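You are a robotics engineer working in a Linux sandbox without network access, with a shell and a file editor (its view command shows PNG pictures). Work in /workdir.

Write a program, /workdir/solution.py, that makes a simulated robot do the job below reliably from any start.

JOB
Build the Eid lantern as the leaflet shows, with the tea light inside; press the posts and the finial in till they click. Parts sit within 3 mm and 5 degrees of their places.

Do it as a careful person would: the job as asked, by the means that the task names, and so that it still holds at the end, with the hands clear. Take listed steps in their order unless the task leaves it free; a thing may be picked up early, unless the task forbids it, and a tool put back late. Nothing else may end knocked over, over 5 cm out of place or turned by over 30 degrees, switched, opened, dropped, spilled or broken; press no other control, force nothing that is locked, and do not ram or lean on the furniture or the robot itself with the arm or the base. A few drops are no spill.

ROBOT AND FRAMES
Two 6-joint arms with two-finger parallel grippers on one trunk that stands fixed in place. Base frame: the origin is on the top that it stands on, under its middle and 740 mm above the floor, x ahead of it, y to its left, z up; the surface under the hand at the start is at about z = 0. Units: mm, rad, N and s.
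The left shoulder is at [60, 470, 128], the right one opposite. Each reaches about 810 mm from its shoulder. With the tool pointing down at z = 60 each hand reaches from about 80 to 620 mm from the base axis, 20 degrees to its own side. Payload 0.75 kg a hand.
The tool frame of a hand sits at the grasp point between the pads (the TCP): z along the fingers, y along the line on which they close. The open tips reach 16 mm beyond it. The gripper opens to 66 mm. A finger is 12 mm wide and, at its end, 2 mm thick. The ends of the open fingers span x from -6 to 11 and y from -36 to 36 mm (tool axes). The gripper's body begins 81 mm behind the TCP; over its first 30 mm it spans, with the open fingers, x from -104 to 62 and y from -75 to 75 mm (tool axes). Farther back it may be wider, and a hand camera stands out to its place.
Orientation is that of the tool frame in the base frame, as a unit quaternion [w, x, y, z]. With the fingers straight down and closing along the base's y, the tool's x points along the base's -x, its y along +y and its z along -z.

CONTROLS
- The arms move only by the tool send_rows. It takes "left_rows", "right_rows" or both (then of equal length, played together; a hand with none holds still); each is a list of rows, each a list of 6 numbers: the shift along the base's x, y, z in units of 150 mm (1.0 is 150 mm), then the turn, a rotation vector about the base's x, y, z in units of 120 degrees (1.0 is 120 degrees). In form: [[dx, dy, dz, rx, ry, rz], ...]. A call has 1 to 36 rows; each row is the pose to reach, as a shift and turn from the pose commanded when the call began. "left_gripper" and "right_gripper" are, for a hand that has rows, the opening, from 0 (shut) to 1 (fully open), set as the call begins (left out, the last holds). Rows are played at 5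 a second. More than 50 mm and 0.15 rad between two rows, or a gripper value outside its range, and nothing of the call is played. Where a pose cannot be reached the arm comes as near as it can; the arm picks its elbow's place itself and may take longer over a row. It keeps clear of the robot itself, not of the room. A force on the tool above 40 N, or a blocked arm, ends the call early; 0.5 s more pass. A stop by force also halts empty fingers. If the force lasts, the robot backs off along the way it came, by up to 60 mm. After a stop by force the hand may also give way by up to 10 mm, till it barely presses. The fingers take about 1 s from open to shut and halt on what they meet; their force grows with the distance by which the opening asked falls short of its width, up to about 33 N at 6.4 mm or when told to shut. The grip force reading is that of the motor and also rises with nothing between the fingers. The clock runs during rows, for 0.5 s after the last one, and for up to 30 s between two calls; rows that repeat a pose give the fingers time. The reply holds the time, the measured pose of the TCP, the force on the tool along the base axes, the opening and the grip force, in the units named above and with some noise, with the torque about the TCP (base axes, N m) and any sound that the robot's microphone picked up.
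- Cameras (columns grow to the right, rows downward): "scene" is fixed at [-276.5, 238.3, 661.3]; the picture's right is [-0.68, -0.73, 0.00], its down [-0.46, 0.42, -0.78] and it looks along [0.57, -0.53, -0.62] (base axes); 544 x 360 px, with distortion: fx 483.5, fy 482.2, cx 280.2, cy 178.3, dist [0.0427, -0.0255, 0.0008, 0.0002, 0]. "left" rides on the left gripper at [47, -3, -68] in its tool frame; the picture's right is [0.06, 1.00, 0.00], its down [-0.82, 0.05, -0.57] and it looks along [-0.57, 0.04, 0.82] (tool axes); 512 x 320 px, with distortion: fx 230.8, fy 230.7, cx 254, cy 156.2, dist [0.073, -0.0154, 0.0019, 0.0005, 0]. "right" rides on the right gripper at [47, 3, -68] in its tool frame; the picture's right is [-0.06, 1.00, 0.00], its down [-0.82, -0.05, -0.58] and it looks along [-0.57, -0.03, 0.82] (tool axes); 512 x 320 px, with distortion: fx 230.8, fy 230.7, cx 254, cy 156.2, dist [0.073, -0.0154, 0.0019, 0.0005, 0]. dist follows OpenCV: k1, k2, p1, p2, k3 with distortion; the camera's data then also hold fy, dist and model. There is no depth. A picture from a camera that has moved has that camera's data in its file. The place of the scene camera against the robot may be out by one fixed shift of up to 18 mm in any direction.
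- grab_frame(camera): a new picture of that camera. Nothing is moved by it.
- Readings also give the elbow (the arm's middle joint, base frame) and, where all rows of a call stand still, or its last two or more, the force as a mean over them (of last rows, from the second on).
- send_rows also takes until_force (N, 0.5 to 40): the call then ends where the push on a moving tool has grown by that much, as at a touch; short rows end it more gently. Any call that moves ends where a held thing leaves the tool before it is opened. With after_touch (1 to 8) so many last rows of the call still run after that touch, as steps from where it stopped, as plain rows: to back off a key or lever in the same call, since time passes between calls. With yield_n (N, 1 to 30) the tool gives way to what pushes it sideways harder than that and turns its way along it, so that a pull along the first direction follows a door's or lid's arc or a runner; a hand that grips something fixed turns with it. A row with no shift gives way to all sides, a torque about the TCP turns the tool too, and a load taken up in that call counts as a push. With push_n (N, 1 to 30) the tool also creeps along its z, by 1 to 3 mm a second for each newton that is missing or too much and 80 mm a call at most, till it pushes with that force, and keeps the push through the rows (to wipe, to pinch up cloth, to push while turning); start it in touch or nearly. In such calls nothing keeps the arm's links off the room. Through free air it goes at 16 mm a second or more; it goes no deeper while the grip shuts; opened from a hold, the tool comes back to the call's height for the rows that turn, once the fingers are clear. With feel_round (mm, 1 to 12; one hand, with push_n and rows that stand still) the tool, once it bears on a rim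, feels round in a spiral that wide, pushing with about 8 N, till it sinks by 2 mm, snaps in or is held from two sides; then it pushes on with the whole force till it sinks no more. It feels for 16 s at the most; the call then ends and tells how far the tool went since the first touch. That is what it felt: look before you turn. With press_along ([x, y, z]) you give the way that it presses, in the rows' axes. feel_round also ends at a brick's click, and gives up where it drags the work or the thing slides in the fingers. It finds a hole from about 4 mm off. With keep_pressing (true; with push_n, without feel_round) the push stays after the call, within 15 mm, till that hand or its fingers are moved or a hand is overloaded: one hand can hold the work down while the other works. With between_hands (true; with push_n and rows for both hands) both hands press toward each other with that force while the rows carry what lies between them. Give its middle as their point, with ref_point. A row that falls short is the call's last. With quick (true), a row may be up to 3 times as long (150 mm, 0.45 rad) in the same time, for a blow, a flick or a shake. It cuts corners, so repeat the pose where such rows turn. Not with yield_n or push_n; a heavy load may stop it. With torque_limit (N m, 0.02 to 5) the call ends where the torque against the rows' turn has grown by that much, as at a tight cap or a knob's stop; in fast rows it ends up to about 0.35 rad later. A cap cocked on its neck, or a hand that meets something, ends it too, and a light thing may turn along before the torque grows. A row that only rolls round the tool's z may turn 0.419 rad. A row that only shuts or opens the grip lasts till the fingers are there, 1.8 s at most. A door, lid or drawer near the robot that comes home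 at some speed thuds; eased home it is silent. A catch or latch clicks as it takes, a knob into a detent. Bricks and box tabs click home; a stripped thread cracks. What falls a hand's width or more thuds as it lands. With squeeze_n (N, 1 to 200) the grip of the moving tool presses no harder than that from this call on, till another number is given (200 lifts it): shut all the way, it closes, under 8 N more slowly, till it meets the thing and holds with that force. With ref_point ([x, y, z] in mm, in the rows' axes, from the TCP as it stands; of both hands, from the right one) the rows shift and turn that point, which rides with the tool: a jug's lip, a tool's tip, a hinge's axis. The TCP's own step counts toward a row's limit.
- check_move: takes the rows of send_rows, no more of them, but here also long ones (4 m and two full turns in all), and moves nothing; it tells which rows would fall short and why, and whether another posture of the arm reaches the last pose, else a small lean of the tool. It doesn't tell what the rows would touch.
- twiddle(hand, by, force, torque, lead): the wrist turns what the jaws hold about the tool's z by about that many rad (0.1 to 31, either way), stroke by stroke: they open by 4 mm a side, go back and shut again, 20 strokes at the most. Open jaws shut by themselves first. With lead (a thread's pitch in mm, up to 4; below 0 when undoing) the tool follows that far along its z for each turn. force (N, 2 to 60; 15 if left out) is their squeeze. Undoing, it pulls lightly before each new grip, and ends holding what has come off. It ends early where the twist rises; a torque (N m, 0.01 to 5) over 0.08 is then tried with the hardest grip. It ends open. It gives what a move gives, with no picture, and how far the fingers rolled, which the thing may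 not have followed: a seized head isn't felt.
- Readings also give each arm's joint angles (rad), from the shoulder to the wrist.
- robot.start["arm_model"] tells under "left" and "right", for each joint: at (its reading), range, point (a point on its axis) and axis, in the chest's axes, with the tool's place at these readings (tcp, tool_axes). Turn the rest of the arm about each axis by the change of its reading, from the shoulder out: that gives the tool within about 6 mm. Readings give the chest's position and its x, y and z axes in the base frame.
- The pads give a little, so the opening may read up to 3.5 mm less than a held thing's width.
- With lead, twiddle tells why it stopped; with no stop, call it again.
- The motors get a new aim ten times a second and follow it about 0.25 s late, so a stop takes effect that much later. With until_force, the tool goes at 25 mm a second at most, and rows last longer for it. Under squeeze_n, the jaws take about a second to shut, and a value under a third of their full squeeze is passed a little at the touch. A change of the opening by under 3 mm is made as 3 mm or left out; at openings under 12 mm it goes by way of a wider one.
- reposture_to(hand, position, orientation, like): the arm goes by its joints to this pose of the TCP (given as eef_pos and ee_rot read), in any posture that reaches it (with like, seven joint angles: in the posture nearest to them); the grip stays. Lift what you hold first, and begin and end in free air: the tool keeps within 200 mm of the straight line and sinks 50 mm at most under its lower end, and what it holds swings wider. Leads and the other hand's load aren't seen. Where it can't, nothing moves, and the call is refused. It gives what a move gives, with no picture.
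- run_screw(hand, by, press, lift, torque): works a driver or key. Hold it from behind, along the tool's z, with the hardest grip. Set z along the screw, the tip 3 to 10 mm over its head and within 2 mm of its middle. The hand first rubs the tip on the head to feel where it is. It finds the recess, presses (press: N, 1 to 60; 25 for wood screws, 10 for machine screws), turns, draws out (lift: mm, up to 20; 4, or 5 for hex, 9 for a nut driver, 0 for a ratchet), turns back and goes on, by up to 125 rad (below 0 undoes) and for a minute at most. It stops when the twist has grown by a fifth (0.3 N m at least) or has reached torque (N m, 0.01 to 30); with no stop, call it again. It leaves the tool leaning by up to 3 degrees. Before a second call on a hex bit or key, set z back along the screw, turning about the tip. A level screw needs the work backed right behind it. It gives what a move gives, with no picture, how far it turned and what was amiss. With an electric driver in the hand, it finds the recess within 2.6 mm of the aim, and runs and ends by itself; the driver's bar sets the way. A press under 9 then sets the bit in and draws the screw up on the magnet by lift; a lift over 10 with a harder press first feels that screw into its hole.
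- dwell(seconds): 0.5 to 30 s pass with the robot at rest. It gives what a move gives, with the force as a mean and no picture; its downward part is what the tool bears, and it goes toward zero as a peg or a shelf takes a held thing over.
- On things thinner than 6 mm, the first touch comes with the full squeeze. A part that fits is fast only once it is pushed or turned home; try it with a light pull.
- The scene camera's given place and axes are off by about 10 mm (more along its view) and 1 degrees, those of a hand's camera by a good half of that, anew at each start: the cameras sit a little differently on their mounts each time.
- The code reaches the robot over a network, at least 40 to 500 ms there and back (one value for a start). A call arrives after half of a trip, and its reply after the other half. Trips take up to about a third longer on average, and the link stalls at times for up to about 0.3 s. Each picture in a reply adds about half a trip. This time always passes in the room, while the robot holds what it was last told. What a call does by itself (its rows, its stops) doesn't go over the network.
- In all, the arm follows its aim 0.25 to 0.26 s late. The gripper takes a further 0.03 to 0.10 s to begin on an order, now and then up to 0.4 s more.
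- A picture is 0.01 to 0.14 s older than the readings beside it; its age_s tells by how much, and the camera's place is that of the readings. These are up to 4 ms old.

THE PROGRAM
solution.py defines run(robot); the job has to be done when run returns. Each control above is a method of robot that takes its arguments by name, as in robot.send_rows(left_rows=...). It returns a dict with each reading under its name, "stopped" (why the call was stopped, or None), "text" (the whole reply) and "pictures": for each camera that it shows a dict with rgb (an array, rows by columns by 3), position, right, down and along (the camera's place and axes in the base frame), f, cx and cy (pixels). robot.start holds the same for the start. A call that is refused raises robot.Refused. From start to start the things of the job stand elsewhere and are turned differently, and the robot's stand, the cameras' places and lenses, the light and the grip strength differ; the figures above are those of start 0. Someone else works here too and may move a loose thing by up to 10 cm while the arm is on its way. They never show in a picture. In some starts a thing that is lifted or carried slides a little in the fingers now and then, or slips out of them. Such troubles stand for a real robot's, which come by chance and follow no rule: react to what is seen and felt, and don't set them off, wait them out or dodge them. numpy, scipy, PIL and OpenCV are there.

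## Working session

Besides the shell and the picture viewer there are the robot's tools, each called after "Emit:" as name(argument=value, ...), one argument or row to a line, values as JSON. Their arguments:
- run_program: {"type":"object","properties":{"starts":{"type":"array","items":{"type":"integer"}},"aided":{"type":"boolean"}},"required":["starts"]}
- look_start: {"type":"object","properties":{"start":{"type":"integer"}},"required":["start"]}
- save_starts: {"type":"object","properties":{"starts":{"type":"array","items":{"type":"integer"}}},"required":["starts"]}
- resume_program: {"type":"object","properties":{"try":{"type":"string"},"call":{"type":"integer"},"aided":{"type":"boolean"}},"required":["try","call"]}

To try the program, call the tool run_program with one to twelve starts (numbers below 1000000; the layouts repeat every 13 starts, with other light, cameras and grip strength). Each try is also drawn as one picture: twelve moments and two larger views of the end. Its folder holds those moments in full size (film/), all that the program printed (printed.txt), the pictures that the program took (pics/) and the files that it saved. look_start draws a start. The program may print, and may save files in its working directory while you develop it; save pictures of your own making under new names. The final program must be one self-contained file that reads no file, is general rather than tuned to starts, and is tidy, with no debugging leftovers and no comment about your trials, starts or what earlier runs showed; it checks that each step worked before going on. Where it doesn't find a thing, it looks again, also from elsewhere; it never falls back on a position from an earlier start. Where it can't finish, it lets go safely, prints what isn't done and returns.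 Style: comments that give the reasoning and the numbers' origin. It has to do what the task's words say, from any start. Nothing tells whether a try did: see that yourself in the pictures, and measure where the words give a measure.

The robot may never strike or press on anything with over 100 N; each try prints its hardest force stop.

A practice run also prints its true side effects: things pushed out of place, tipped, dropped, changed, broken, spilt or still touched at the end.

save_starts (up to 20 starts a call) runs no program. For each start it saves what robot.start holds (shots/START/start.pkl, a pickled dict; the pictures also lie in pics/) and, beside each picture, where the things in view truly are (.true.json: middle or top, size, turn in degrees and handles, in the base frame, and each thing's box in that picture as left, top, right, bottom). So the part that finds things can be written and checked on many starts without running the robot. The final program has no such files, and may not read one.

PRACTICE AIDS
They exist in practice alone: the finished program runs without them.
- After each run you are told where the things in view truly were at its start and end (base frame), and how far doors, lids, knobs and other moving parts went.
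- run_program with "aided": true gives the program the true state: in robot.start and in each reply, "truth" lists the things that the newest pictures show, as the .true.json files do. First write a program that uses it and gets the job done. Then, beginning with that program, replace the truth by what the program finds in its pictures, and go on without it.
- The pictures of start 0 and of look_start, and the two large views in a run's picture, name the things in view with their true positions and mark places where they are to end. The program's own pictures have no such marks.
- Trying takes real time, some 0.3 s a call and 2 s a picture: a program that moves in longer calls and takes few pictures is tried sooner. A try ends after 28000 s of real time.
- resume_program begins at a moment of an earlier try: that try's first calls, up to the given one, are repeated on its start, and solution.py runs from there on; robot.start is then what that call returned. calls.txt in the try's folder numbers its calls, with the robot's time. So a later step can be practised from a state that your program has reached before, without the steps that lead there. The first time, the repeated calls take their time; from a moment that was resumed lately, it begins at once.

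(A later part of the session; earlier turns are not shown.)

```bash
cd /workdir && cat src/d_arm.py; sed -n 245,345p src/g_job.py
```

```text
# ---------------------------------------------------------------- the arm

class Trouble(Exception):
    """A step did not work; the text says what was seen or felt."""


class Lost(Exception):
    """A part has left the fingers, or is not seen where it was put."""


    """A thing is not found from any view, so there is no use in trying on."""


def about_z(angle):
    c, s = np.cos(angle), np.sin(angle)
    return np.array([[c, -s, 0], [s, c, 0], [0, 0, 1]])


def about_y(angle):
    c, s = np.cos(angle), np.sin(angle)
    return np.array([[c, 0, s], [0, 1, 0], [-s, 0, c]])


def aimed(heading, lean=0.0, roll=0.0):
    """Fingers down, the camera looking toward `heading`; `lean` swings the tips that way, `roll` sideways."""
    return pose(about_z(heading)) @ turn(X * roll) @ pose(about_y(np.pi - lean))


def eased(rows):
    """Shares of a way for about that many full-speed rows, starting and ending gently."""
    n = int(np.ceil(rows))
    weights = np.ones(max(n, 1)) if n < 3 else np.r_[0.3, 0.7, np.ones(n - 2), 0.7, 0.3]
    return np.cumsum(weights) / weights.sum()


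class Arm:
    """One arm: waist, shoulder, elbow, forearm roll, wrist pitch and wrist roll, all 0 when it points up.

    Poses handed in and out are true ones: the readings corrected by `errors`, which the pictures teach.
    """

    # A joint comes to rest off its aim by droop and by friction against the way it came, each with a
    # part that grows with the joint's load. These are first guesses (rad); every free move refines them.
    LAG = np.array([[0, -6, 0, 0], [3, 3, 13, -13], [0, 0, 9, -7], [-1, -2, 0, 0], [2, -3, 0, 0], [0, -4, 0, 0]]) * 1e-3
    LAG_SPREAD = np.array([3, 3, 5, 4]) * 1e-3
    LAG_SCATTER = 2.5e-3
    # N m per rad, from pressing on the table.
    STIFFNESS = np.array([43, 265, 227, 78, 37, 10.4])
    # Joint zero errors (6), sag of joints 2 to 5 under their load (4), the hand's seat (6).
    ERROR_SPREAD = np.r_[0.2 * DEG, [1.5 * DEG] * 2, [3 * DEG] * 3, [0.6 * DEG] * 4, 1.5, 1.5, 2.5, [0.3 * DEG] * 3]

    def __init__(self, robot, side):
        self.robot, self.side = robot, side
        model = robot.start["arm_model"][side]
        _, shoulder, _, elbow, _, wrist, _ = np.array(model["point"])
        self.shoulder = shoulder + robot.start["chest position"]
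        self.upper, self.fore = np.linalg.norm(elbow - shoulder), np.linalg.norm(wrist - elbow)
        self.hand = np.linalg.norm(model["tcp"] - wrist)
        outward = unit((wrist - shoulder) * (1, 1, 0))
        self.crook = np.arctan2((elbow - shoulder) @ outward, (elbow - shoulder)[2]) - model["at"][1]
        # Kept 0.08 rad off the stops, and off the straight elbow, where the arm loses its way out.
        self.limits = np.delete(model["range"], 2, 0) + (0.08, -0.08)
        self.limits[2, 0] = 0.5
        self.errors = np.zeros(len(self.ERROR_SPREAD))
        self.lag, self.lag_cov = self.LAG.copy(), np.tile(np.diag(self.LAG_SPREAD ** 2), (6, 1, 1))
        self.way = np.zeros(6)
        self._take(robot.start)
        self.aim = self.q.copy()
        self.gains, self.mount, self._mounts = 1.0, None, []
        self.clicks, self.stopped, self.holding, self.adrift = 0, None, 0, True
        self.barred = []

    # ---- kinematics

    def frames(self, q):
        """The read pose of the tool, the joints' axes and a point on each."""
        waist = about_z(q[0])
        elbow = self.shoulder + waist @ about_y(q[1] + self.crook)[:, 2] * self.upper
        forearm = waist @ about_y(q[1] + q[2])
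        wrist = elbow + forearm[:, 2] * self.fore
        rolled = forearm @ about_z(q[3])
        R = rolled @ about_y(q[4]) @ about_z(q[5])
        axes = np.array([Z, waist[:, 1], waist[:, 1], forearm[:, 2], rolled[:, 1], R[:, 2]])
        points = np.array([self.shoulder, self.shoulder, elbow, wrist, wrist, wrist])
        return pose(R, wrist + R[:, 2] * self.hand), axes, points

    def load(self, q):
        """The weight's torque on each joint, as the lever of the hand's middle over 300 mm."""
        T, axes, points = self.frames(q)
        arms = T[:3, 3] - 100 * T[:3, 2] - points
        return (axes[:, 1] * arms[:, 0] - axes[:, 0] * arms[:, 1]) / 300 * (0, 1, 1, 1, 1, 0)

    def inverse(self, T):
        """The joints for a read pose, with the wrist bent the way that it is; None if out of reach."""
        x, y, z = T[:3, 3] - T[:3, 2] * self.hand - self.shoulder
        span, a, b = np.linalg.norm((x, y, z)), self.upper, self.fore
        if not abs(a - b) < span < a + b:
            return None
        waist, slant = np.arctan2(y, x), np.arctan2(np.hypot(x, y), z)
        shoulder = slant - np.arccos((a * a + span * span - b * b) / (2 * a * span)) - self.crook
        forearm = slant + np.arccos((b * b + span * span - a * a) / (2 * b * span))
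        W = (about_z(waist) @ about_y(forearm)).T @ T[:3, :3]
        s = np.copysign(1, self.posture[5])
        return np.array([waist, shoulder, forearm - shoulder, np.arctan2(s * W[1, 2], s * W[0, 2]),
                         s * tilt_of(W), np.arctan2(s * W[2, 1], -s * W[2, 0])])

    def tool(self, q=None, errors=None):
        """The true pose of the tool."""
        q, errors = self.q if q is None else q, self.errors if errors is None else errors
        return self.frames(q + errors[:6] + np.r_[0, errors[6:10], 0] * self.load(q))[0] @ nudge(errors[10:])

    def joints_for(self, T, near=None):
        """The readings at which the tool is truly at T; None if the arm can't get there."""
        q = self.q if near is None else near
        for _ in range(4):
            q = self.inverse(T @ inv(self.tool(q)) @ self.frames(q)[0])
            if q is None:
                return None
        # With the wrist nearly straight, its two rolling joints would have to swing wildly.
        return q if ((q > self.limits[:, 0]) & (q < self.limits[:, 1])).all() and abs(q[4]) > 0.3 else None

    def balks_at(self, q):
        """Whether the robot has declined to go near these joints; 0.25 rad is some 40 mm of the hand's way."""
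        return any(np.linalg.norm(q - barred) < 0.25 for barred in self.barred)

    # ---- moving

    def _take(self, reply):
        w, x, y, z = reply[self.side + "_ee_rot"]
        self.read = pose(Rotation.from_quat([x, y, z, w]).as_matrix(), reply[self.side + "_eef_pos"])
        self.posture = [float(angle) for angle in reply[self.side + "_joint angles"]]
        self.q = self.inverse(self.read)
        self.opening = reply[self.side + "_opening"]
        self.force = np.array(reply.get(self.side + "_mean force", reply[self.side + "_ft_force"]))

    def wake(self):
        """Rows count from the commanded pose, which is unknown at the start and after a stop. One small
        absolute move, in free air, makes it known. Where that is refused, the lag learns the offset."""
        T = shift(z=10) @ self.read
        if self.adrift and self.inverse(T) is not None:
            x, y, z, w = Rotation.from_matrix(T[:3, :3]).as_quat()
            with contextlib.suppress(self.robot.Refused):
                self._take(self.robot.reposture_to(hand=self.side, position=T[:3, 3].tolist(),
                                                   orientation=[w, x, y, z], like=self.posture))
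                self.aim, self.way = self.inverse(T), np.zeros(6)
        self.adrift = False

    def send(self, aims, opening=None, **options):
        """Play joint aims as rows. Returns False if the robot ended the call early."""
        if opening is not None:
            options[self.side + "_gripper"] = float(np.clip(opening / 66, 0, 1))
            self.holding = 0
        aims = self._filled(aims)
        for first in range(0, len(aims), 36):
            begin, chunk = self.frames(self.aim)[0], aims[first:first + 36]
            rows = [(gap(begin, self.frames(aim)[0]) / np.repeat([150, 120 * DEG], 3)).tolist() for aim in chunk]
            try:
                reply = self.robot.send_rows(**{self.side + "_rows": rows}, **options)
            except self.robot.Refused as refusal:
                raise Trouble(f"a move was refused ({refusal})")
            self._take(reply)
            heard = reply["text"].partition("heard")[2]
            self.clicks += heard.count("snap") + heard.count("click") - heard.count("pop")
            self.stopped, self.aim = reply["stopped"], np.array(chunk[-1])
            if "out of reach" in reply["text"]:
                self.stopped = self.stopped or "out of reach"
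                self.barred.append(self.q)
            if self.stopped:
                self.aim, self.way, self.adrift = self.q.copy(), np.zeros(6), True
            if self.opening < self.holding / 3:
                self.holding = 0
                raise Lost("the part has left the fingers")
            if self.stopped:
                return False
        return True

    def _filled(self, aims):
        """Put rows in between where two aims are farther apart than a row may be (50 mm, 0.15 rad)."""
        rows, last = [], self.aim
        for aim in aims:
            step = gap(self.frames(last)[0], self.frames(aim)[0])
            shares = np.linalg.norm(step[:3]) / 46, np.linalg.norm(step[3:]) / 0.14, abs(aim - last).max() / 0.2
            n = int(max(shares)) + 1
            rows += [last + (aim - last) * k / n for k in range(1, n + 1)]
            last = aim
        return rows

    def _terms(self, q, way):
        load = self.load(q)
        return np.c_[np.ones(6), way, load, way * abs(load)]

    def lag_at(self, q, way):
        return (self.lag * self._terms(q, way)).sum(1)

    def follow(self, path, opening=None, free=True):
        """Lead the joints through `path`, each aim ahead by what that joint needs in its direction."""
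        aims, last, way, run = [], self.q, self.way.copy(), np.zeros(6)
        for q in path:
            # A joint is turned round only for 1.5 mrad or more; less is lost in the scatter.
            going = (np.abs(q - last) > 1.5e-3) | ((q - last) * way > 0)
            now = np.where(going, np.sign(q - last), way)
            run = np.where(now == way, run, 0) + going * np.abs(q - last)
            way, last = now, np.where(going, q, last)
            aims.append(last - self.lag_at(last, way))
        self.way = way
        if not self.send(aims + aims[-1:], opening):
            return False
        terms = self._terms(self.q, way)
        surprise = self.q - self.aim - self.lag_at(self.q, way)
        for j in np.flatnonzero((run > 0.015) & (np.abs(surprise) < 0.02) & (free and not self.adrift)):
            gain = self.lag_cov[j] @ terms[j] / (terms[j] @ self.lag_cov[j] @ terms[j] + self.LAG_SCATTER ** 2)
            self.lag[j] += gain * surprise[j]
            self.lag_cov[j] += 0.002 * np.diag(self.LAG_SPREAD ** 2) - np.outer(gain, terms[j] @ self.lag_cov[j])
        return True

    def arc_to(self, goal, speed=45.0, start=None):
        """The joints along a way to the joints `goal`, all turning at once, at up to `speed` mm a row."""
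        start = self.q if start is None else start
        probe = [self.frames(start + (goal - start) * s)[0] for s in np.linspace(0, 1, 9)]
        steps = np.array([gap(a, b) for a, b in zip(probe, probe[1:])])
        shifts, turns = np.linalg.norm(steps[:, :3], axis=1), np.linalg.norm(steps[:, 3:], axis=1)
        return [start + (goal - start) * s for s in eased(8 * max(shifts.max() / speed, turns.max() / 0.135))]

    def line_to(self, T, speed=20.0, start=None):
        """The joints along a straight way to T; None if the arm can't keep to it."""
        path = [self.q if start is None else start]
        here = self.tool(path[0])
        step = gap(here, T)
        for s in eased(max(np.linalg.norm(step[:3]) / speed, np.linalg.norm(step[3:]) / 0.1)):
            path.append(self.joints_for(moved(here, step * s), path[-1]))
            if path[-1] is None:
                return None
        return path[1:]

    def straight(self, T, speed=20.0, opening=None, free=True):
        path = self.line_to(T, speed)
        if path is None:
            raise Trouble(f"the hand cannot reach {T[:3, 3].round()}")
        return self.follow(path, opening, free)

    def inch(self, down, aside=(0, 0), rows=1):
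        """A small step down, and as far aside as shoulder and elbow can go without turning round.

        Turns of the commanded pose arrive in lumps of about 10 mrad and a joint that turns round is
        uncertain by a millimetre, while a plain shift with loaded joints is followed to 0.4 mm."""
        command = self.frames(self.aim)[0]
        outward = about_z(self.q[0])[:, 0]
        across = np.cross(Z, outward)
        aside = np.r_[aside, 0]

        def change(step):
            return self.inverse(shift(*step) @ command) - self.aim
        sinking, reaching = change(-Z * down)[1:3], change(outward * (aside @ outward))[1:3]
        share = min([1.0] + [-0.9 * s / r for s, r in zip(sinking, reaching) if s * r < 0])
        step = -Z * down + outward * (aside @ outward) * share
        sideways = aside @ across
        if abs(sideways) > 0.25:
            way = self.way.copy()
            way[0] = np.sign(sideways)
            slack = abs(self.q - self.aim - self.lag_at(self.q, way))[0] if way[0] != self.way[0] else 0
            radius = (command[:3, 3] - self.shoulder) @ outward
            step, self.way = step + across * (sideways + 0.8 * way[0] * slack * radius), way
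        return self.send([self.aim + change(step * k / rows) for k in range(1, rows + 1)] + [self.aim + change(step)])

    def funnel(self, point, goal, step=3.0, give=2.5):
        """Sink till `point` (tool frame) is at `goal`, steering on the way; returns whether it got there.

        Free steps come out a quarter short at worst, and their force varies by 3 N. So it counts as held up
        once the force has grown by 7 N, or by 2 N with the steps short by `give` mm more."""
        missing, behind, least = goal - apply(self.tool(), point), 0, self.force[2]
        for _ in range(int(-missing[2] / (0.75 * step)) + 5):
            down = min(step, -missing[2])
            if down < 0.6:
                return True
            if not self.inch(down, 0.9 * missing[:2], 1 + int(down / 5)):
                break
            before, missing = missing[2], goal - apply(self.tool(), point)
            behind, least = max(behind + 0.75 * down - (missing[2] - before), 0), min(least, self.force[2])
            if self.force[2] - least > (2 if behind > give else 7):
                break
        return False

    def push(self, point, newtons):
        """Press straight down through `point` (tool frame). A shift of the command would also push
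        sideways, so each joint is aimed past its reading by just the torque that the force needs."""
        _, axes, points = self.frames(self.q)
        torque = np.cross(axes, apply(self.read, point) - points) @ (-Z * newtons) / 1000
        self.way = np.where(np.abs(torque) > 0.05 * newtons, np.sign(torque), 0)
        aim = self.q - self.lag_at(self.q, self.way) + torque / self.STIFFNESS
        return self.send([(self.aim + aim) / 2, aim, aim, aim])

    def relax(self, ramp=2):
        """Take the force off without moving: each aim goes to the middle of its joint's slack."""
        self.way = np.zeros(6)
        aim = self.q - self.lag_at(self.q, self.way)
        return self.send(list(np.linspace(self.aim, aim, ramp + 1)[1:]) + [aim])

    def grip(self, opening):
        """The fingers take a second from open to shut, and may begin half a second late."""
        self.send([self.aim] * (3 + int(5 * abs(opening - self.opening) / 66)), opening)
        self.holding = 0 if opening else self.opening

    # ---- seeing

    def look(self):
        """A picture from this hand, with the joints at which it was taken."""
        picture = Picture(self.robot.grab_frame(camera=self.side)["pictures"][self.side], self.gains)
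        # The camera's pose is given with more digits than the tool's, so it tells the joints better.
        self._mounts.append(six(inv(self.read) @ picture.read))
        self.nominal_mount = nudge(np.mean(self._mounts, 0))
        self.q = picture.q = self.inverse(picture.read @ inv(self.nominal_mount))
        picture.opening = self.opening
        return picture

    def camera(self, picture, errors=None):
        return self.tool(picture.q, errors) @ self.mount
        opening = arm.opening + (20 if part in self.posts else 11)
        self.let_go(T, None, opening, self.sweep_spread[part] * (1, 1, 0.1, 1, 1, 1))

    def set_down(self):
        """Lower whatever is between the fingers till something bears it, and open them."""
        arm = self.arm
        if arm.holding > 0.4:
            arm.funnel(FINGERTIP, apply(arm.tool(), FINGERTIP) * (1, 1, 0))
            arm.relax()
            arm.grip(arm.opening + 15)

    def put_back(self):
        """Return the held part to where it was taken from."""
        part, home = self.held, self.homes[self.held]
        if home.on is None:
            self.lay(home.pose)
        else:
            self.enter(home, 20, 2, 3)
            self.let_go(home.pose, home.on, self.arm.opening + 15, self.DROPPED / 2)

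    def on_board(self, spot, margin):
        if not self.world.known(self.board):
            return False
        return (np.abs(apply(inv(self.board.pose), (*spot, 0))[:2]) < BOARD.corners[:, :2].max(0) - margin).all()

    def free_spot(self, rest, grip, ignore=(), coming=()):
        """The nearest place in which to lay the held part, resting so, with ample room to take it by `grip`."""
        arm, part, obstacles = self.arm, self.held, self.obstacles()
        here, radius = self.world.where(part)[:2, 3], max(np.abs(apply(rest, part.shape.corners)[:, :2]).max(), 35) + 15
        standing = obstacles[obstacles[:, 2] > BOARD_TOP + 1]
        # If it sits rolled in the fingers, it is laid down rolled, to keep the hand off the table.
        rolls = (0, 90, -90, 180) if part in self.posts else sorted(range(-90, 91, 10), key=abs)
        rests = [rest @ turn(Z * roll * DEG) for roll in rolls]
        rest = next((T for T in rests if self.clearance(T @ inv(part.pose), obstacles[:0], load=False) > 0), rest)
        spots = [np.array([x, y]) for x in range(130, 520, 25) for y in range(-600, -80, 25)]
        spots = [spot for spot in spots if 220 < np.linalg.norm(arm.shoulder[:2] - spot) < 490]
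        for room, spot in itertools.product((12, 5), sorted(spots, key=lambda p: np.linalg.norm(p - here))):
            # It has to be the bare table, or the bare board well within its edges.
            near = obstacles[np.linalg.norm(obstacles[:, :2] - spot, axis=1) < radius, 2]
            if len(near) and not (near.max() < BOARD_TOP + 1 and self.on_board(spot, radius - 10)):
                continue
            inward = np.arctan2(*(arm.shoulder[:2] - spot)[::-1])
            lies = [flat(*spot, inward + a, near.max(initial=0)) @ rest for a in ALL_ROUND[::2]]
            hands = [T @ inv(part.pose) for T in lies]

            def roomy(k):
                return self.way_to(part, grip, lies[k], None, ignore, coming, room) is not None
            # A round part has room in all its turns or in none.
            if part.shape.repeats or roomy(0):
                k = self.best(hands, grip.opening, standing,
                              suits=lambda k: roomy(k) and self.free_route(raised(hands[k], 25)))
                if k is not None:
                    return lies[k]
        raise Trouble(f"there is no free spot for the {part.name}")

    def hover(self, seat, a, looks):
        """Bring the held part over its seat by way of some (aside, height) looks. Returns what they miss."""
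        for n, (aside, height) in enumerate(looks):
            T = self.over(seat, seat.rim + height, a) @ inv(self.held.pose)
            if aside:
                views = [T @ shift(abs(aside) / 4, aside * share) for share in (1, 0.8, 0.6)]
                self.travel(next((U for U in views if self.arm.joints_for(U) is not None), self.reachable(views[0])))
            elif n:
                self.arm.straight(T, 10)
            else:
                self.travel(T)
            if not n:
                self.jostled(seat.on.root())
            missing = self.see(seat.on, self.held)
            if missing:
                return missing
        if looks[-1][0]:
            self.travel(self.over(seat, seat.rim + 25, a) @ inv(self.held.pose))
            self.arm.straight(self.over(seat, seat.rim + 10, a) @ inv(self.held.pose), 10)
        return []

    def enter(self, seat, opening, goal, newtons, looks=((0, 22), (0, 9)), ignore=()):
        """Lower the held part to `goal` mm above its seat and press with so many newtons; with none, it has
        to get there freely. It is in once a picture shows it clearly below the rim, or the fingertips down
        on the rim; else it is tried again, also a little aside. Returns the turn that was used."""
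        arm, world, part = self.arm, self.world, self.held
        low = part.shape.corners[:, 2].min()
        # How far the pictures may be out: a panel is seen edge-on, and the finial is small and round.
        unsure = (4, 0.3) if part in self.panels else (1.2, 1.2) if part is self.finial else (0.6, 0.6)
        for aside in np.array([(0, 0), (0, 0), (0.4, 1), (-0.4, -1), (1, -0.4), (-1, 0.4), (0, 0)]) * unsure:
            ends = [self.over(seat, seat.rim, a) @ inv(part.pose) for a in seat.turns]
            k = self.best(ends, opening, self.obstacles(ignore), 2.5)
            if k is None:
                raise Trouble(f"the hand finds no way to bring the {part.name} to its place")
            missing = self.hover(seat, seat.turns[k], looks)
            if seat.on in missing:
                self.search(seat.on.root())
            if missing:
                continue
            tip = apply(part.pose, (0, 0, low))
            for height, give in ((seat.rim + 1.5, 6), (goal, 2.5)):
                freely = arm.funnel(tip, apply(self.over(seat, height + low), (*aside, 0)), 2.5, give)
            if newtons:
                arm.push(tip, newtons)
            world.doubt(part, self.IN_GRIP)
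            self.jostled(seat.on.root())
```

```bash
cd /workdir && cat src/f_eyes.py
```

```text
# ---------------------------------------------------------------- finding things and getting about

def spread(shifts, degrees):
    return np.r_[shifts, np.array(degrees) * DEG]


def raised(T, height):
    return shift(z=height) @ T


def backed(T, height):
    """Raised within the plane between the fingers, so that a rolled hand passes what lies between them."""
    up = Z - T[2, 1] * T[:3, 1]
    return shift(*up * height / up[2]) @ T


class Bench:
    """The right arm at the table: what it knows of the things, how it finds them, and how it gets about."""

    AREA = ((20, -680), (640, 200))
    # (x, y, z, heading, lean): together these show the whole area from above.
    VIEWS = [(300, -400, 280, 0, -20), (150, -220, 280, 0, -20), (270, -220, 280, 0, -20),
             (380, -220, 270, 0, -15), (290, -100, 260, 60, -10)]
    MORE_VIEWS = [(220, -330, 290, 90, -15), (330, -300, 280, -90, -15), (300, -540, 270, 0, -15),
                  (200, -60, 260, 90, -5), (400, -120, 240, 30, 0)]
    MIDDLE = (280, -380, 280)
    TRUNK_RADIUS = 45
    ON_TABLE = spread([15, 15, 0.05], [0.01, 0.01, 6])

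    def __init__(self, robot):
        self.robot, self.arm = robot, Arm(robot, "right")
        self.world = world = World(self.arm)
        self.base, self.rack = world.add("base", BASE), world.add("rack", RACK)
        self.posts = [world.add("post", POST) for _ in RACK_POSTS]
        self.panels = [world.add("panel", PANELS["green"]) for _ in RACK_PANELS]
        self.tea_light, self.roof = world.add("tea light", TEA_LIGHT), world.add("roof", ROOF)
        self.finial, self.board = world.add("finial", FINIAL), world.add("board", BOARD)
        # How far off a sweep may leave each of them. The small ones may be on the board or half on it.
        self.sweep_spread = {self.base: self.ON_TABLE, self.rack: self.ON_TABLE, self.board: self.ON_TABLE,
                             self.tea_light: spread([4, 4, 5], [1.5, 1.5, 0.01]),
                             self.roof: spread([5, 5, 5], [5, 5, 5]), self.finial: spread([4, 5, 4], [1, 15, 12])}
        self.sweep_spread.update({post: spread([3, 3, 4], [3, 3, 15]) for post in self.posts})
        self.leaflet, self.base_yaw, self.held, self.homes, self.seats = np.zeros((0, 3)), 0.0, None, {}, {}
        # The robot's own trunk, and this arm's column on its foot plate.
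        column = [circle(80, z) for z in range(0, 200, 20)] + [circle(100, 20, 48)]
        self.fixtures = np.vstack([np.vstack(column) + self.arm.shoulder * (1, 1, 0)]
                                  + [circle(self.TRUNK_RADIUS, z) for z in range(0, 200, 20)])

    # ---- finding

    def survey(self):
        arm, world = self.arm, self.world
        other = Arm(self.robot, "left")
        other.follow(other.arc_to(other.joints_for(shift(300, 420, 250) @ aimed(0))), 66)
        pictures = []
        for view in self.VIEWS:
            arm.follow(arm.arc_to(arm.joints_for(self.view_pose(*view))), 66)
            arm.wake()
            pictures.append(arm.look())
        arm.gains = table_gains([picture.rgb for picture in pictures])
        for picture in pictures:
            picture.rgb *= arm.gains.astype(np.float32)
        arm.mount = find_mount(pictures, arm.nominal_mount)
        # Till the base has taught the arm's errors, pictures do not fit together, so each is swept alone.
        if not any(self.find(self.base, [pictures[k]]) for k in (2, 3, 1, 0, 4)):
            self.search(self.base)
        for picture in sorted(pictures, key=lambda p: np.linalg.norm(p.q - world.last_q))[1:]:
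            self.study(picture, self.base)
        self.find_leaflet(pictures)
        self.find_wall(pictures)
        for post, T in zip(self.posts, RACK_POSTS):
            world.put(post, T, spread([0.3, 0.3, 0.1], [0.3, 0.3, 1]), self.rack)
        for panel, T in zip(self.panels, RACK_PANELS):
            world.put(panel, T, spread([0.5, 0.5, 0.1], [2, 0.1, 0.5]), self.rack)
        for thing in (self.rack, self.roof, self.tea_light, self.finial):
            if not self.find(thing, pictures):
                self.search(thing)
        self.find(self.board, pictures)
        self.read_colours(pictures)

    @staticmethod
    def view_pose(x, y, z, heading, lean):
        return shift(x, y, z) @ aimed(heading * DEG, lean * DEG)

    def find_leaflet(self, pictures):
        """The leaflet is the only wide white thing. It leans back by 20 degrees from its foot, 265 mm high."""
        plan = Plan(self.world, pictures, (380, -620), (720, 200))
        white = cv2.blur((plan.colour("white", 0)[0] > 0.15).astype(np.float32), (20, 20)) > 0.45
        foot = np.array([plan.xy[row, line.argmax()] for row, line in enumerate(white) if line.sum() > 20])
        if len(foot) > 20:
            # Its straight foot is taken from the middle of the rows, where nothing stands before it.
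            slope = np.median((foot[20:, 0] - foot[:-20, 0]) / (foot[20:, 1] - foot[:-20, 1]))
            x = np.median(foot[:, 0] - slope * foot[:, 1])
            ends = foot[np.abs(x + slope * foot[:, 1] - foot[:, 0]) < 20, 1]
            self.leaflet = np.array([(x + slope * y + 0.364 * z, y, z) for z in range(0, 280, 20)
                                     for y in np.arange(ends.min() - 30, ends.max() + 40, 20)]).reshape(-1, 3)

    def find_wall(self, pictures):
        """The room's wall runs along the table's right edge, some 20 mm beyond it."""
        plan = Plan(self.world, pictures, (100, -800), (400, -500))
        like, seen = plan.colour("table", 0)
        amount = (like * seen).sum(1) / np.maximum(seen.sum(1), 1)
        edge = plan.xy[np.argmax(amount > amount.max() / 2), 0, 1]
        wall = [(x, edge - 20, z) for x in range(0, 700, 25) for z in range(0, 500, 25)]
        self.fixtures = np.vstack([self.fixtures, wall])

    def read_colours(self, pictures):
        """The two panels whose faces show the most purple against green are the purple ones."""
        face = np.array([(x, 0, z) for x in np.linspace(-33, 33, 12) for z in np.linspace(25, 92, 12)])
        purple = np.zeros(len(self.panels))
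        for k, panel in enumerate(self.panels):
            seen = []
            for picture in pictures:
                to_camera = inv(self.arm.camera(picture))
                points = apply(to_camera @ self.world.where(panel), face)
                pixels = picture.project(points)
                shows = picture.inside(pixels) & (points[:, 2] > 20)
                for other in self.panels[:k] + self.panels[k + 1:]:
                    back = inv(to_camera @ self.world.where(other))
                    shows &= ~other.shape.hides(back[:3, 3], apply(back, points), 3)
                seen.append([picture.sample(pixels[None], picture.map(c))[0] @ shows for c in ("purple", "green")])
            amounts = np.sum(seen, 0)
            purple[k] = (amounts[0] + 1) / (amounts.sum() + 2)
        for rank, k in enumerate(np.argsort(-purple)):
            colour = "purple" if rank < 2 else "green"
            self.panels[k].name, self.panels[k].shape = colour + " panel", PANELS[colour]

    def within_bounds(self, plan):
        """The cells of a plan that are clear of the robot's trunk, and before the leaflet with its drawings."""
        allowed = np.linalg.norm(plan.xy, axis=2) > self.TRUNK_RADIUS + 10
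        if len(self.leaflet):
            foot = self.leaflet[self.leaflet[:, 2] == 0]
            allowed &= plan.xy[..., 0] < np.interp(plan.xy[..., 1], foot[:, 1], foot[:, 0], np.inf, np.inf)
        return allowed

    def close_ups(self, point):
        """Up to four pictures of a point from different sides, 230 mm off, with it just beyond the fingertips."""
        heading, pictures = np.arctan2(*(point - self.arm.shoulder)[1::-1]), []
        for lean, roll in ((-20, 0), (-5, 28), (15, 0), (-5, -28), (20, -25), (20, 25), (35, 0), (40, 25), (40, -25)):
            T = shift(*point) @ aimed(heading, lean * DEG, roll * DEG) @ shift(32, 0, -148)
            if len(pictures) < 4 and self.clearance(T, self.obstacles(), 66) > 15:
                with contextlib.suppress(Trouble):
                    self.travel(T, 66)
                    pictures.append(self.arm.look())
        return pictures

    def find_post(self, post, pictures):
        """A fallen post may lean on anything. So a streak of gold in the last picture that no known thing
        explains is looked at from several sides. Its edges then tell its roll, and at which end its peg is."""
        world, post.pose, post.on = self.world, None, None
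        golden = [t for t in world.things if world.known(t) and t not in (self.base, self.rack, self.board)]
        plan = Plan(world, pictures[-1:], *self.AREA, golden)
        allowed = self.within_bounds(plan)
        score, place = plan.sweep(POST, 0, allowed, 1)[0]
        # A post in full view scores 0.7, and what is not seen 0.3.
        if score < 0.45:
            return False
        pictures = self.close_ups(place[:3, 3] + 25 * Z)
        middle = Plan(world, pictures, *self.AREA, golden).bar(allowed) if len(pictures) > 1 else None
        return middle is not None and self.fit_post(post, pictures, middle)

    def fit_post(self, post, pictures, middle):
        """Fit a post whose middle is roughly known: first in every roll, then with its peg at either end."""
        world, play = self.world, self.sweep_spread[post]

        def fit_from(T, share):
            world.put(post, T, play * share)
            return world.fit(pictures, [post], 8)

        def peg(fit):
            return sum((marks.choose(fit.items[i][2], 1)[1] - 0.15)[marks.points[:, 2] < -0.5].sum()
                       for i, marks in fit.marks.items())
        fits = [fit_from(middle @ flat(0, 0, roll * DEG, -POST_LENGTH / 2), 1) for roll in range(0, 90, 18)]
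        fits += [fit_from(fit.poses[post], 1) for fit in fits]
        T = max(fits, key=lambda fit: fit.merits[post]).poses[post]
        ends = [T, T @ shift(z=POST_LENGTH) @ turn(X * np.pi)]
        fit = fit_from(max(ends, key=lambda U: peg(fit_from(U, 0.4))), 0.4)
        if fit.shows(post):
            world.keep(fit)
        else:
            post.pose = None
        return fit.shows(post)

    def find(self, thing, pictures, on_top=False):
        """Sweep the pictures for a loose thing's colours, and try the best places by its edges.
        It is sought on the table and the board, or with `on_top` on the rack, the base and the like."""
        world, thing.pose, thing.on = self.world, None, None
        plan = Plan(world, pictures, *self.AREA, [self.held] if self.held else [])
        allowed = self.within_bounds(plan)
        for other in (self.base, self.rack) + (() if thing is self.board else (self.roof, self.tea_light)):
            if other.on is None and world.known(other) and not on_top:
                own = (plan.xy - other.pose[:2, 3]) @ other.pose[:2, :2]
                allowed &= (np.abs(own) > other.shape.corners[:, :2].max(0) + 3).any(2)
        floor = BASE_TOP if on_top else 0 if self.sweep_spread[thing] is self.ON_TABLE else BOARD_TOP / 2
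        # Under its roof, the base is found by way of that.
        mark, on_thing = (self.roof, self.roof.pose) if self.roof.on is thing else (thing, np.eye(4))
        # The tea light's edges have a merit of 0.3 to 0.7, and a white corner of the leaflet up to 0.25.
        least_merit = 0.28 if thing is self.tea_light else 0
        for score, place in plan.sweep(mark.shape, floor + on_thing[2, 3], allowed):
            # A big thing may be mostly hidden. The finial scores 0.6, and wood, being nearly gold, 0.15.
            if score < (0.3 if thing is self.finial else 0.1):
                break
            tries = []
            for rest in [mark.shape.rest] + mark.shape.mixups:
                T = place @ rest @ inv(on_thing)
                if thing is self.base:
                    # Of the square's four turns, the one nearest to the last keeps what is built on it in place.
                    T = T @ turn(Z * 90 * DEG * np.round(wrap(self.base_yaw - yaw_of(T)) / (90 * DEG)))
                world.put(thing, T, self.sweep_spread[thing])
                fits = [world.fit([picture], self.with_load(thing), 10) for picture in pictures]
                fits = [fit for fit in fits if fit.shows(mark) and fit.merits[mark] > least_merit]
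                # From afar they look much alike, so a mix-up has to fit better by a tenth.
                merit = sum(f.shares[mark] - 0.1 * bool(tries) for f in fits)
                tries.append((merit, T, sorted(fits, key=lambda f: -f.shares[mark] * f.counts[mark])))
            _, thing.pose, fits = max(tries, key=lambda t: t[0])
            if fits:
                world.keep(fits[0])
                for fit in fits[1:3]:
                    self.study(fit.picture, thing)
                return True
        thing.pose = None
        return False

    def search(self, thing):
        """Look for a loose thing: a small one first from here, then any from high up, beginning over and
        round where it was."""
        if thing not in self.sweep_spread:
            raise Gone(f"the {thing.name} has fallen, and the hand can take it only standing")
        views = self.VIEWS + self.MORE_VIEWS
        if thing.pose is not None:
            x, y = self.world.where(thing)[:2, 3]
            heading = np.arctan2(y - self.arm.shoulder[1], x - self.arm.shoulder[0]) / DEG
            views = sorted(views, key=lambda v: np.hypot(v[0] + 30 - x, v[1] - y))
            # The robot's own trunk is in the way of views nearer than 100 mm.
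            views[2:2] = [(max(x + dx, 100), y + dy, 250, heading, -10) for dx, dy, _ in circle(120, 0, 6)]
        if self.base.pose is not None:
            self.base_yaw = yaw_of(self.base.pose)

        def found_in(pictures):
            if thing in self.posts:
                return self.find_post(thing, pictures)
            # On top of other things only the white tea light is unmistakable; the rest is sought there last.
            return self.find(thing, pictures) or (thing is self.tea_light and self.find(thing, pictures, True))
        if thing in (self.tea_light, self.roof, self.finial) and found_in([self.arm.look()]):
            return
        self.rise(240 - self.arm.tool()[2, 3])
        thing.pose, thing.on = None, None
        pictures = []
        for T in (self.reachable(self.view_pose(*view)) for view in views):
            with contextlib.suppress(Trouble):
                if self.clearance(T, self.obstacles(), 66) > 0:
                    self.travel(T, None if self.held else 66)
                    pictures.append(self.arm.look())
                    if found_in(pictures[-2:]):
                        return
        if not (thing in (self.roof, self.finial) and any(self.find(thing, [p], True) for p in pictures)):
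            raise Gone(f"the {thing.name} is nowhere to be seen")

    def with_load(self, *things):
        """These things with all that stands on them or that they stand on."""
        return [t for t in self.world.things if t.root() in [thing.root() for thing in things]]

    def study(self, picture, *needed):
        """Learn from a picture about the needed things. Returns those of them that it does not show. Two
        things that stand on one vouch for it, and one of them does if it is merely out of sight."""
        wanted = self.with_load(*needed)
        while wanted:
            fit = self.world.fit([picture], wanted)
            wrong = [t for t in wanted if fit.counts[t] >= 12 and not fit.shows(t)]
            if not wrong:
                self.world.keep(fit)
                shown = [t for t in wanted if fit.shows(t)]
                vouched = [t for t in needed if sum(s.on is t for s in shown) >= (1 if t in wanted else 2)]
                return [t for t in needed if t not in shown + vouched]
            wanted.remove(min(wrong, key=fit.shares.get))
        return list(needed)

    # ---- getting about

    def obstacles(self, ignore=()):
        things = [t for t in self.world.things if self.world.known(t) and t is not self.held and t not in ignore]
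        return np.vstack([self.leaflet, self.fixtures] + [apply(self.world.where(t), t.shape.cloud()) for t in things])

    def clearance(self, T, obstacles, opening=None, load=True):
        """The room between the obstacles and the hand at T, with its fingers and what it holds."""
        opening = self.arm.opening if opening is None else opening
        parts = [(HAND, np.eye(4))] + [(finger, shift(y=side * opening / 2)) for side, finger in FINGERS]
        if self.held and load:
            parts.append((self.held.shape, self.held.pose))
        near = apply(inv(T), obstacles[np.linalg.norm(obstacles - T[:3, 3], axis=1) < 300])
        if apply(T, HAND.corners)[:, 2].min() < BOARD_TOP + 4:
            return -99
        over_table = apply(T @ parts[-1][1], parts[-1][0].corners)[:, 2].min() if self.held and load else 99
        return min(over_table, *(shape.distance(apply(inv(U), near)) for shape, U in parts))

    def reachable(self, T):
        """T, leant away from the shoulder as little as the arm needs, about the foot of what it holds."""
        pivot = (T @ self.held.pose if self.held else T)[:3, 3]
        axis = unit(np.cross(pivot - self.arm.shoulder, Z))
        for lean in np.arange(0, 46, 3) * DEG:
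            leant = shift(*pivot) @ turn(axis * lean) @ shift(*-pivot) @ T
            if self.arm.joints_for(raised(leant, 5)) is not None:
                return leant
        return T

    def rise(self, height):
        """Straight up by so much, or by as much of it as the arm can."""
        for h in np.arange(height, 0, -10):
            path = self.arm.line_to(self.reachable(raised(self.arm.tool(), h)))
            if path:
                self.arm.follow(path)
                self.arm.wake()
                return

    def route(self, T, level, speed):
        """The joints along a way to T: straight up to a height, over in an arc, and straight down."""
        arm = self.arm
        up, down = (self.reachable(raised(U, level - U[2, 3])) if level > U[2, 3] + 10 else None
                    for U in (arm.tool(), T))
        path = [arm.q] if up is None else arm.line_to(up, speed * 0.7)
        over = None if path is None else arm.joints_for(T if down is None else down, path[-1])
        if over is None:
            return None
        last = [] if down is None else arm.line_to(T, speed * 0.7, over)
        return None if last is None else path[up is None:] + arm.arc_to(over, speed, path[-1]) + last

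    def free_route(self, T, opening=None):
        """The lowest route to T that passes 15 mm clear of everything, or as clear as its ends are.
        Failing that, a tighter and slower one, or None."""
        arm = self.arm
        obstacles, here = self.obstacles(), arm.tool()
        width = max(arm.opening, opening or 0)
        ends = min(self.clearance(U, obstacles, width) for U in (here, T))
        for room, speed in ((min(15, ends - 2.5), 45), (min(8, ends - 4), 20), (min(3, ends - 4), 12)):
            for level in np.arange(min(here[2, 3], T[2, 3]), 380, 25):
                path = self.route(T, level, 10)
                if path and all(self.clearance(arm.tool(q), obstacles, width) > room for q in path):
                    return self.route(T, level, speed)
        return None

    def travel(self, T, opening=None, detour=True):
        path = self.free_route(T, opening)
        if path is None and detour and self.arm.joints_for(T) is not None:
            # Near the wall or the leaflet the hand has no room to turn; high over the middle it has.
            self.travel(self.reachable(pose(self.arm.tool()[:3, :3], self.MIDDLE)), None, False)
            path = self.free_route(T, opening)
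        if path is None:
            raise Trouble(f"there is no free way to {T[:3, 3].round()}")
        if not self.arm.follow(path, opening):
            raise Trouble(f"the arm was stopped on its way ({self.arm.stopped})")

    def best(self, poses, opening, obstacles, room=4, headroom=25, suits=None):
        """Which of some tool poses is the most upright and least twisted one that has room, can be
        reached, also from above, is rolled by under 45 degrees and `suits` what is to follow; else None."""
        costs = {}
        for k, T in enumerate(poses):
            q = self.arm.joints_for(T)
            above = None if q is None else self.arm.joints_for(raised(T, headroom))
            if above is not None and abs(T[2, 1]) < 0.7 and not self.arm.balks_at(above):
                costs[k] = 3 * (np.pi - tilt_of(T)) + 0.25 * abs(q[3]) + 0.25 * abs(q[5]) + 2 * (abs(q[4]) < 0.5)
        for k in sorted(costs, key=costs.get):
            if all(self.clearance(raised(poses[k], h), obstacles, opening, False) > room for h in (0, 20, 40, 60)):
                if suits is None or suits(k):
                    return k
        return None
```

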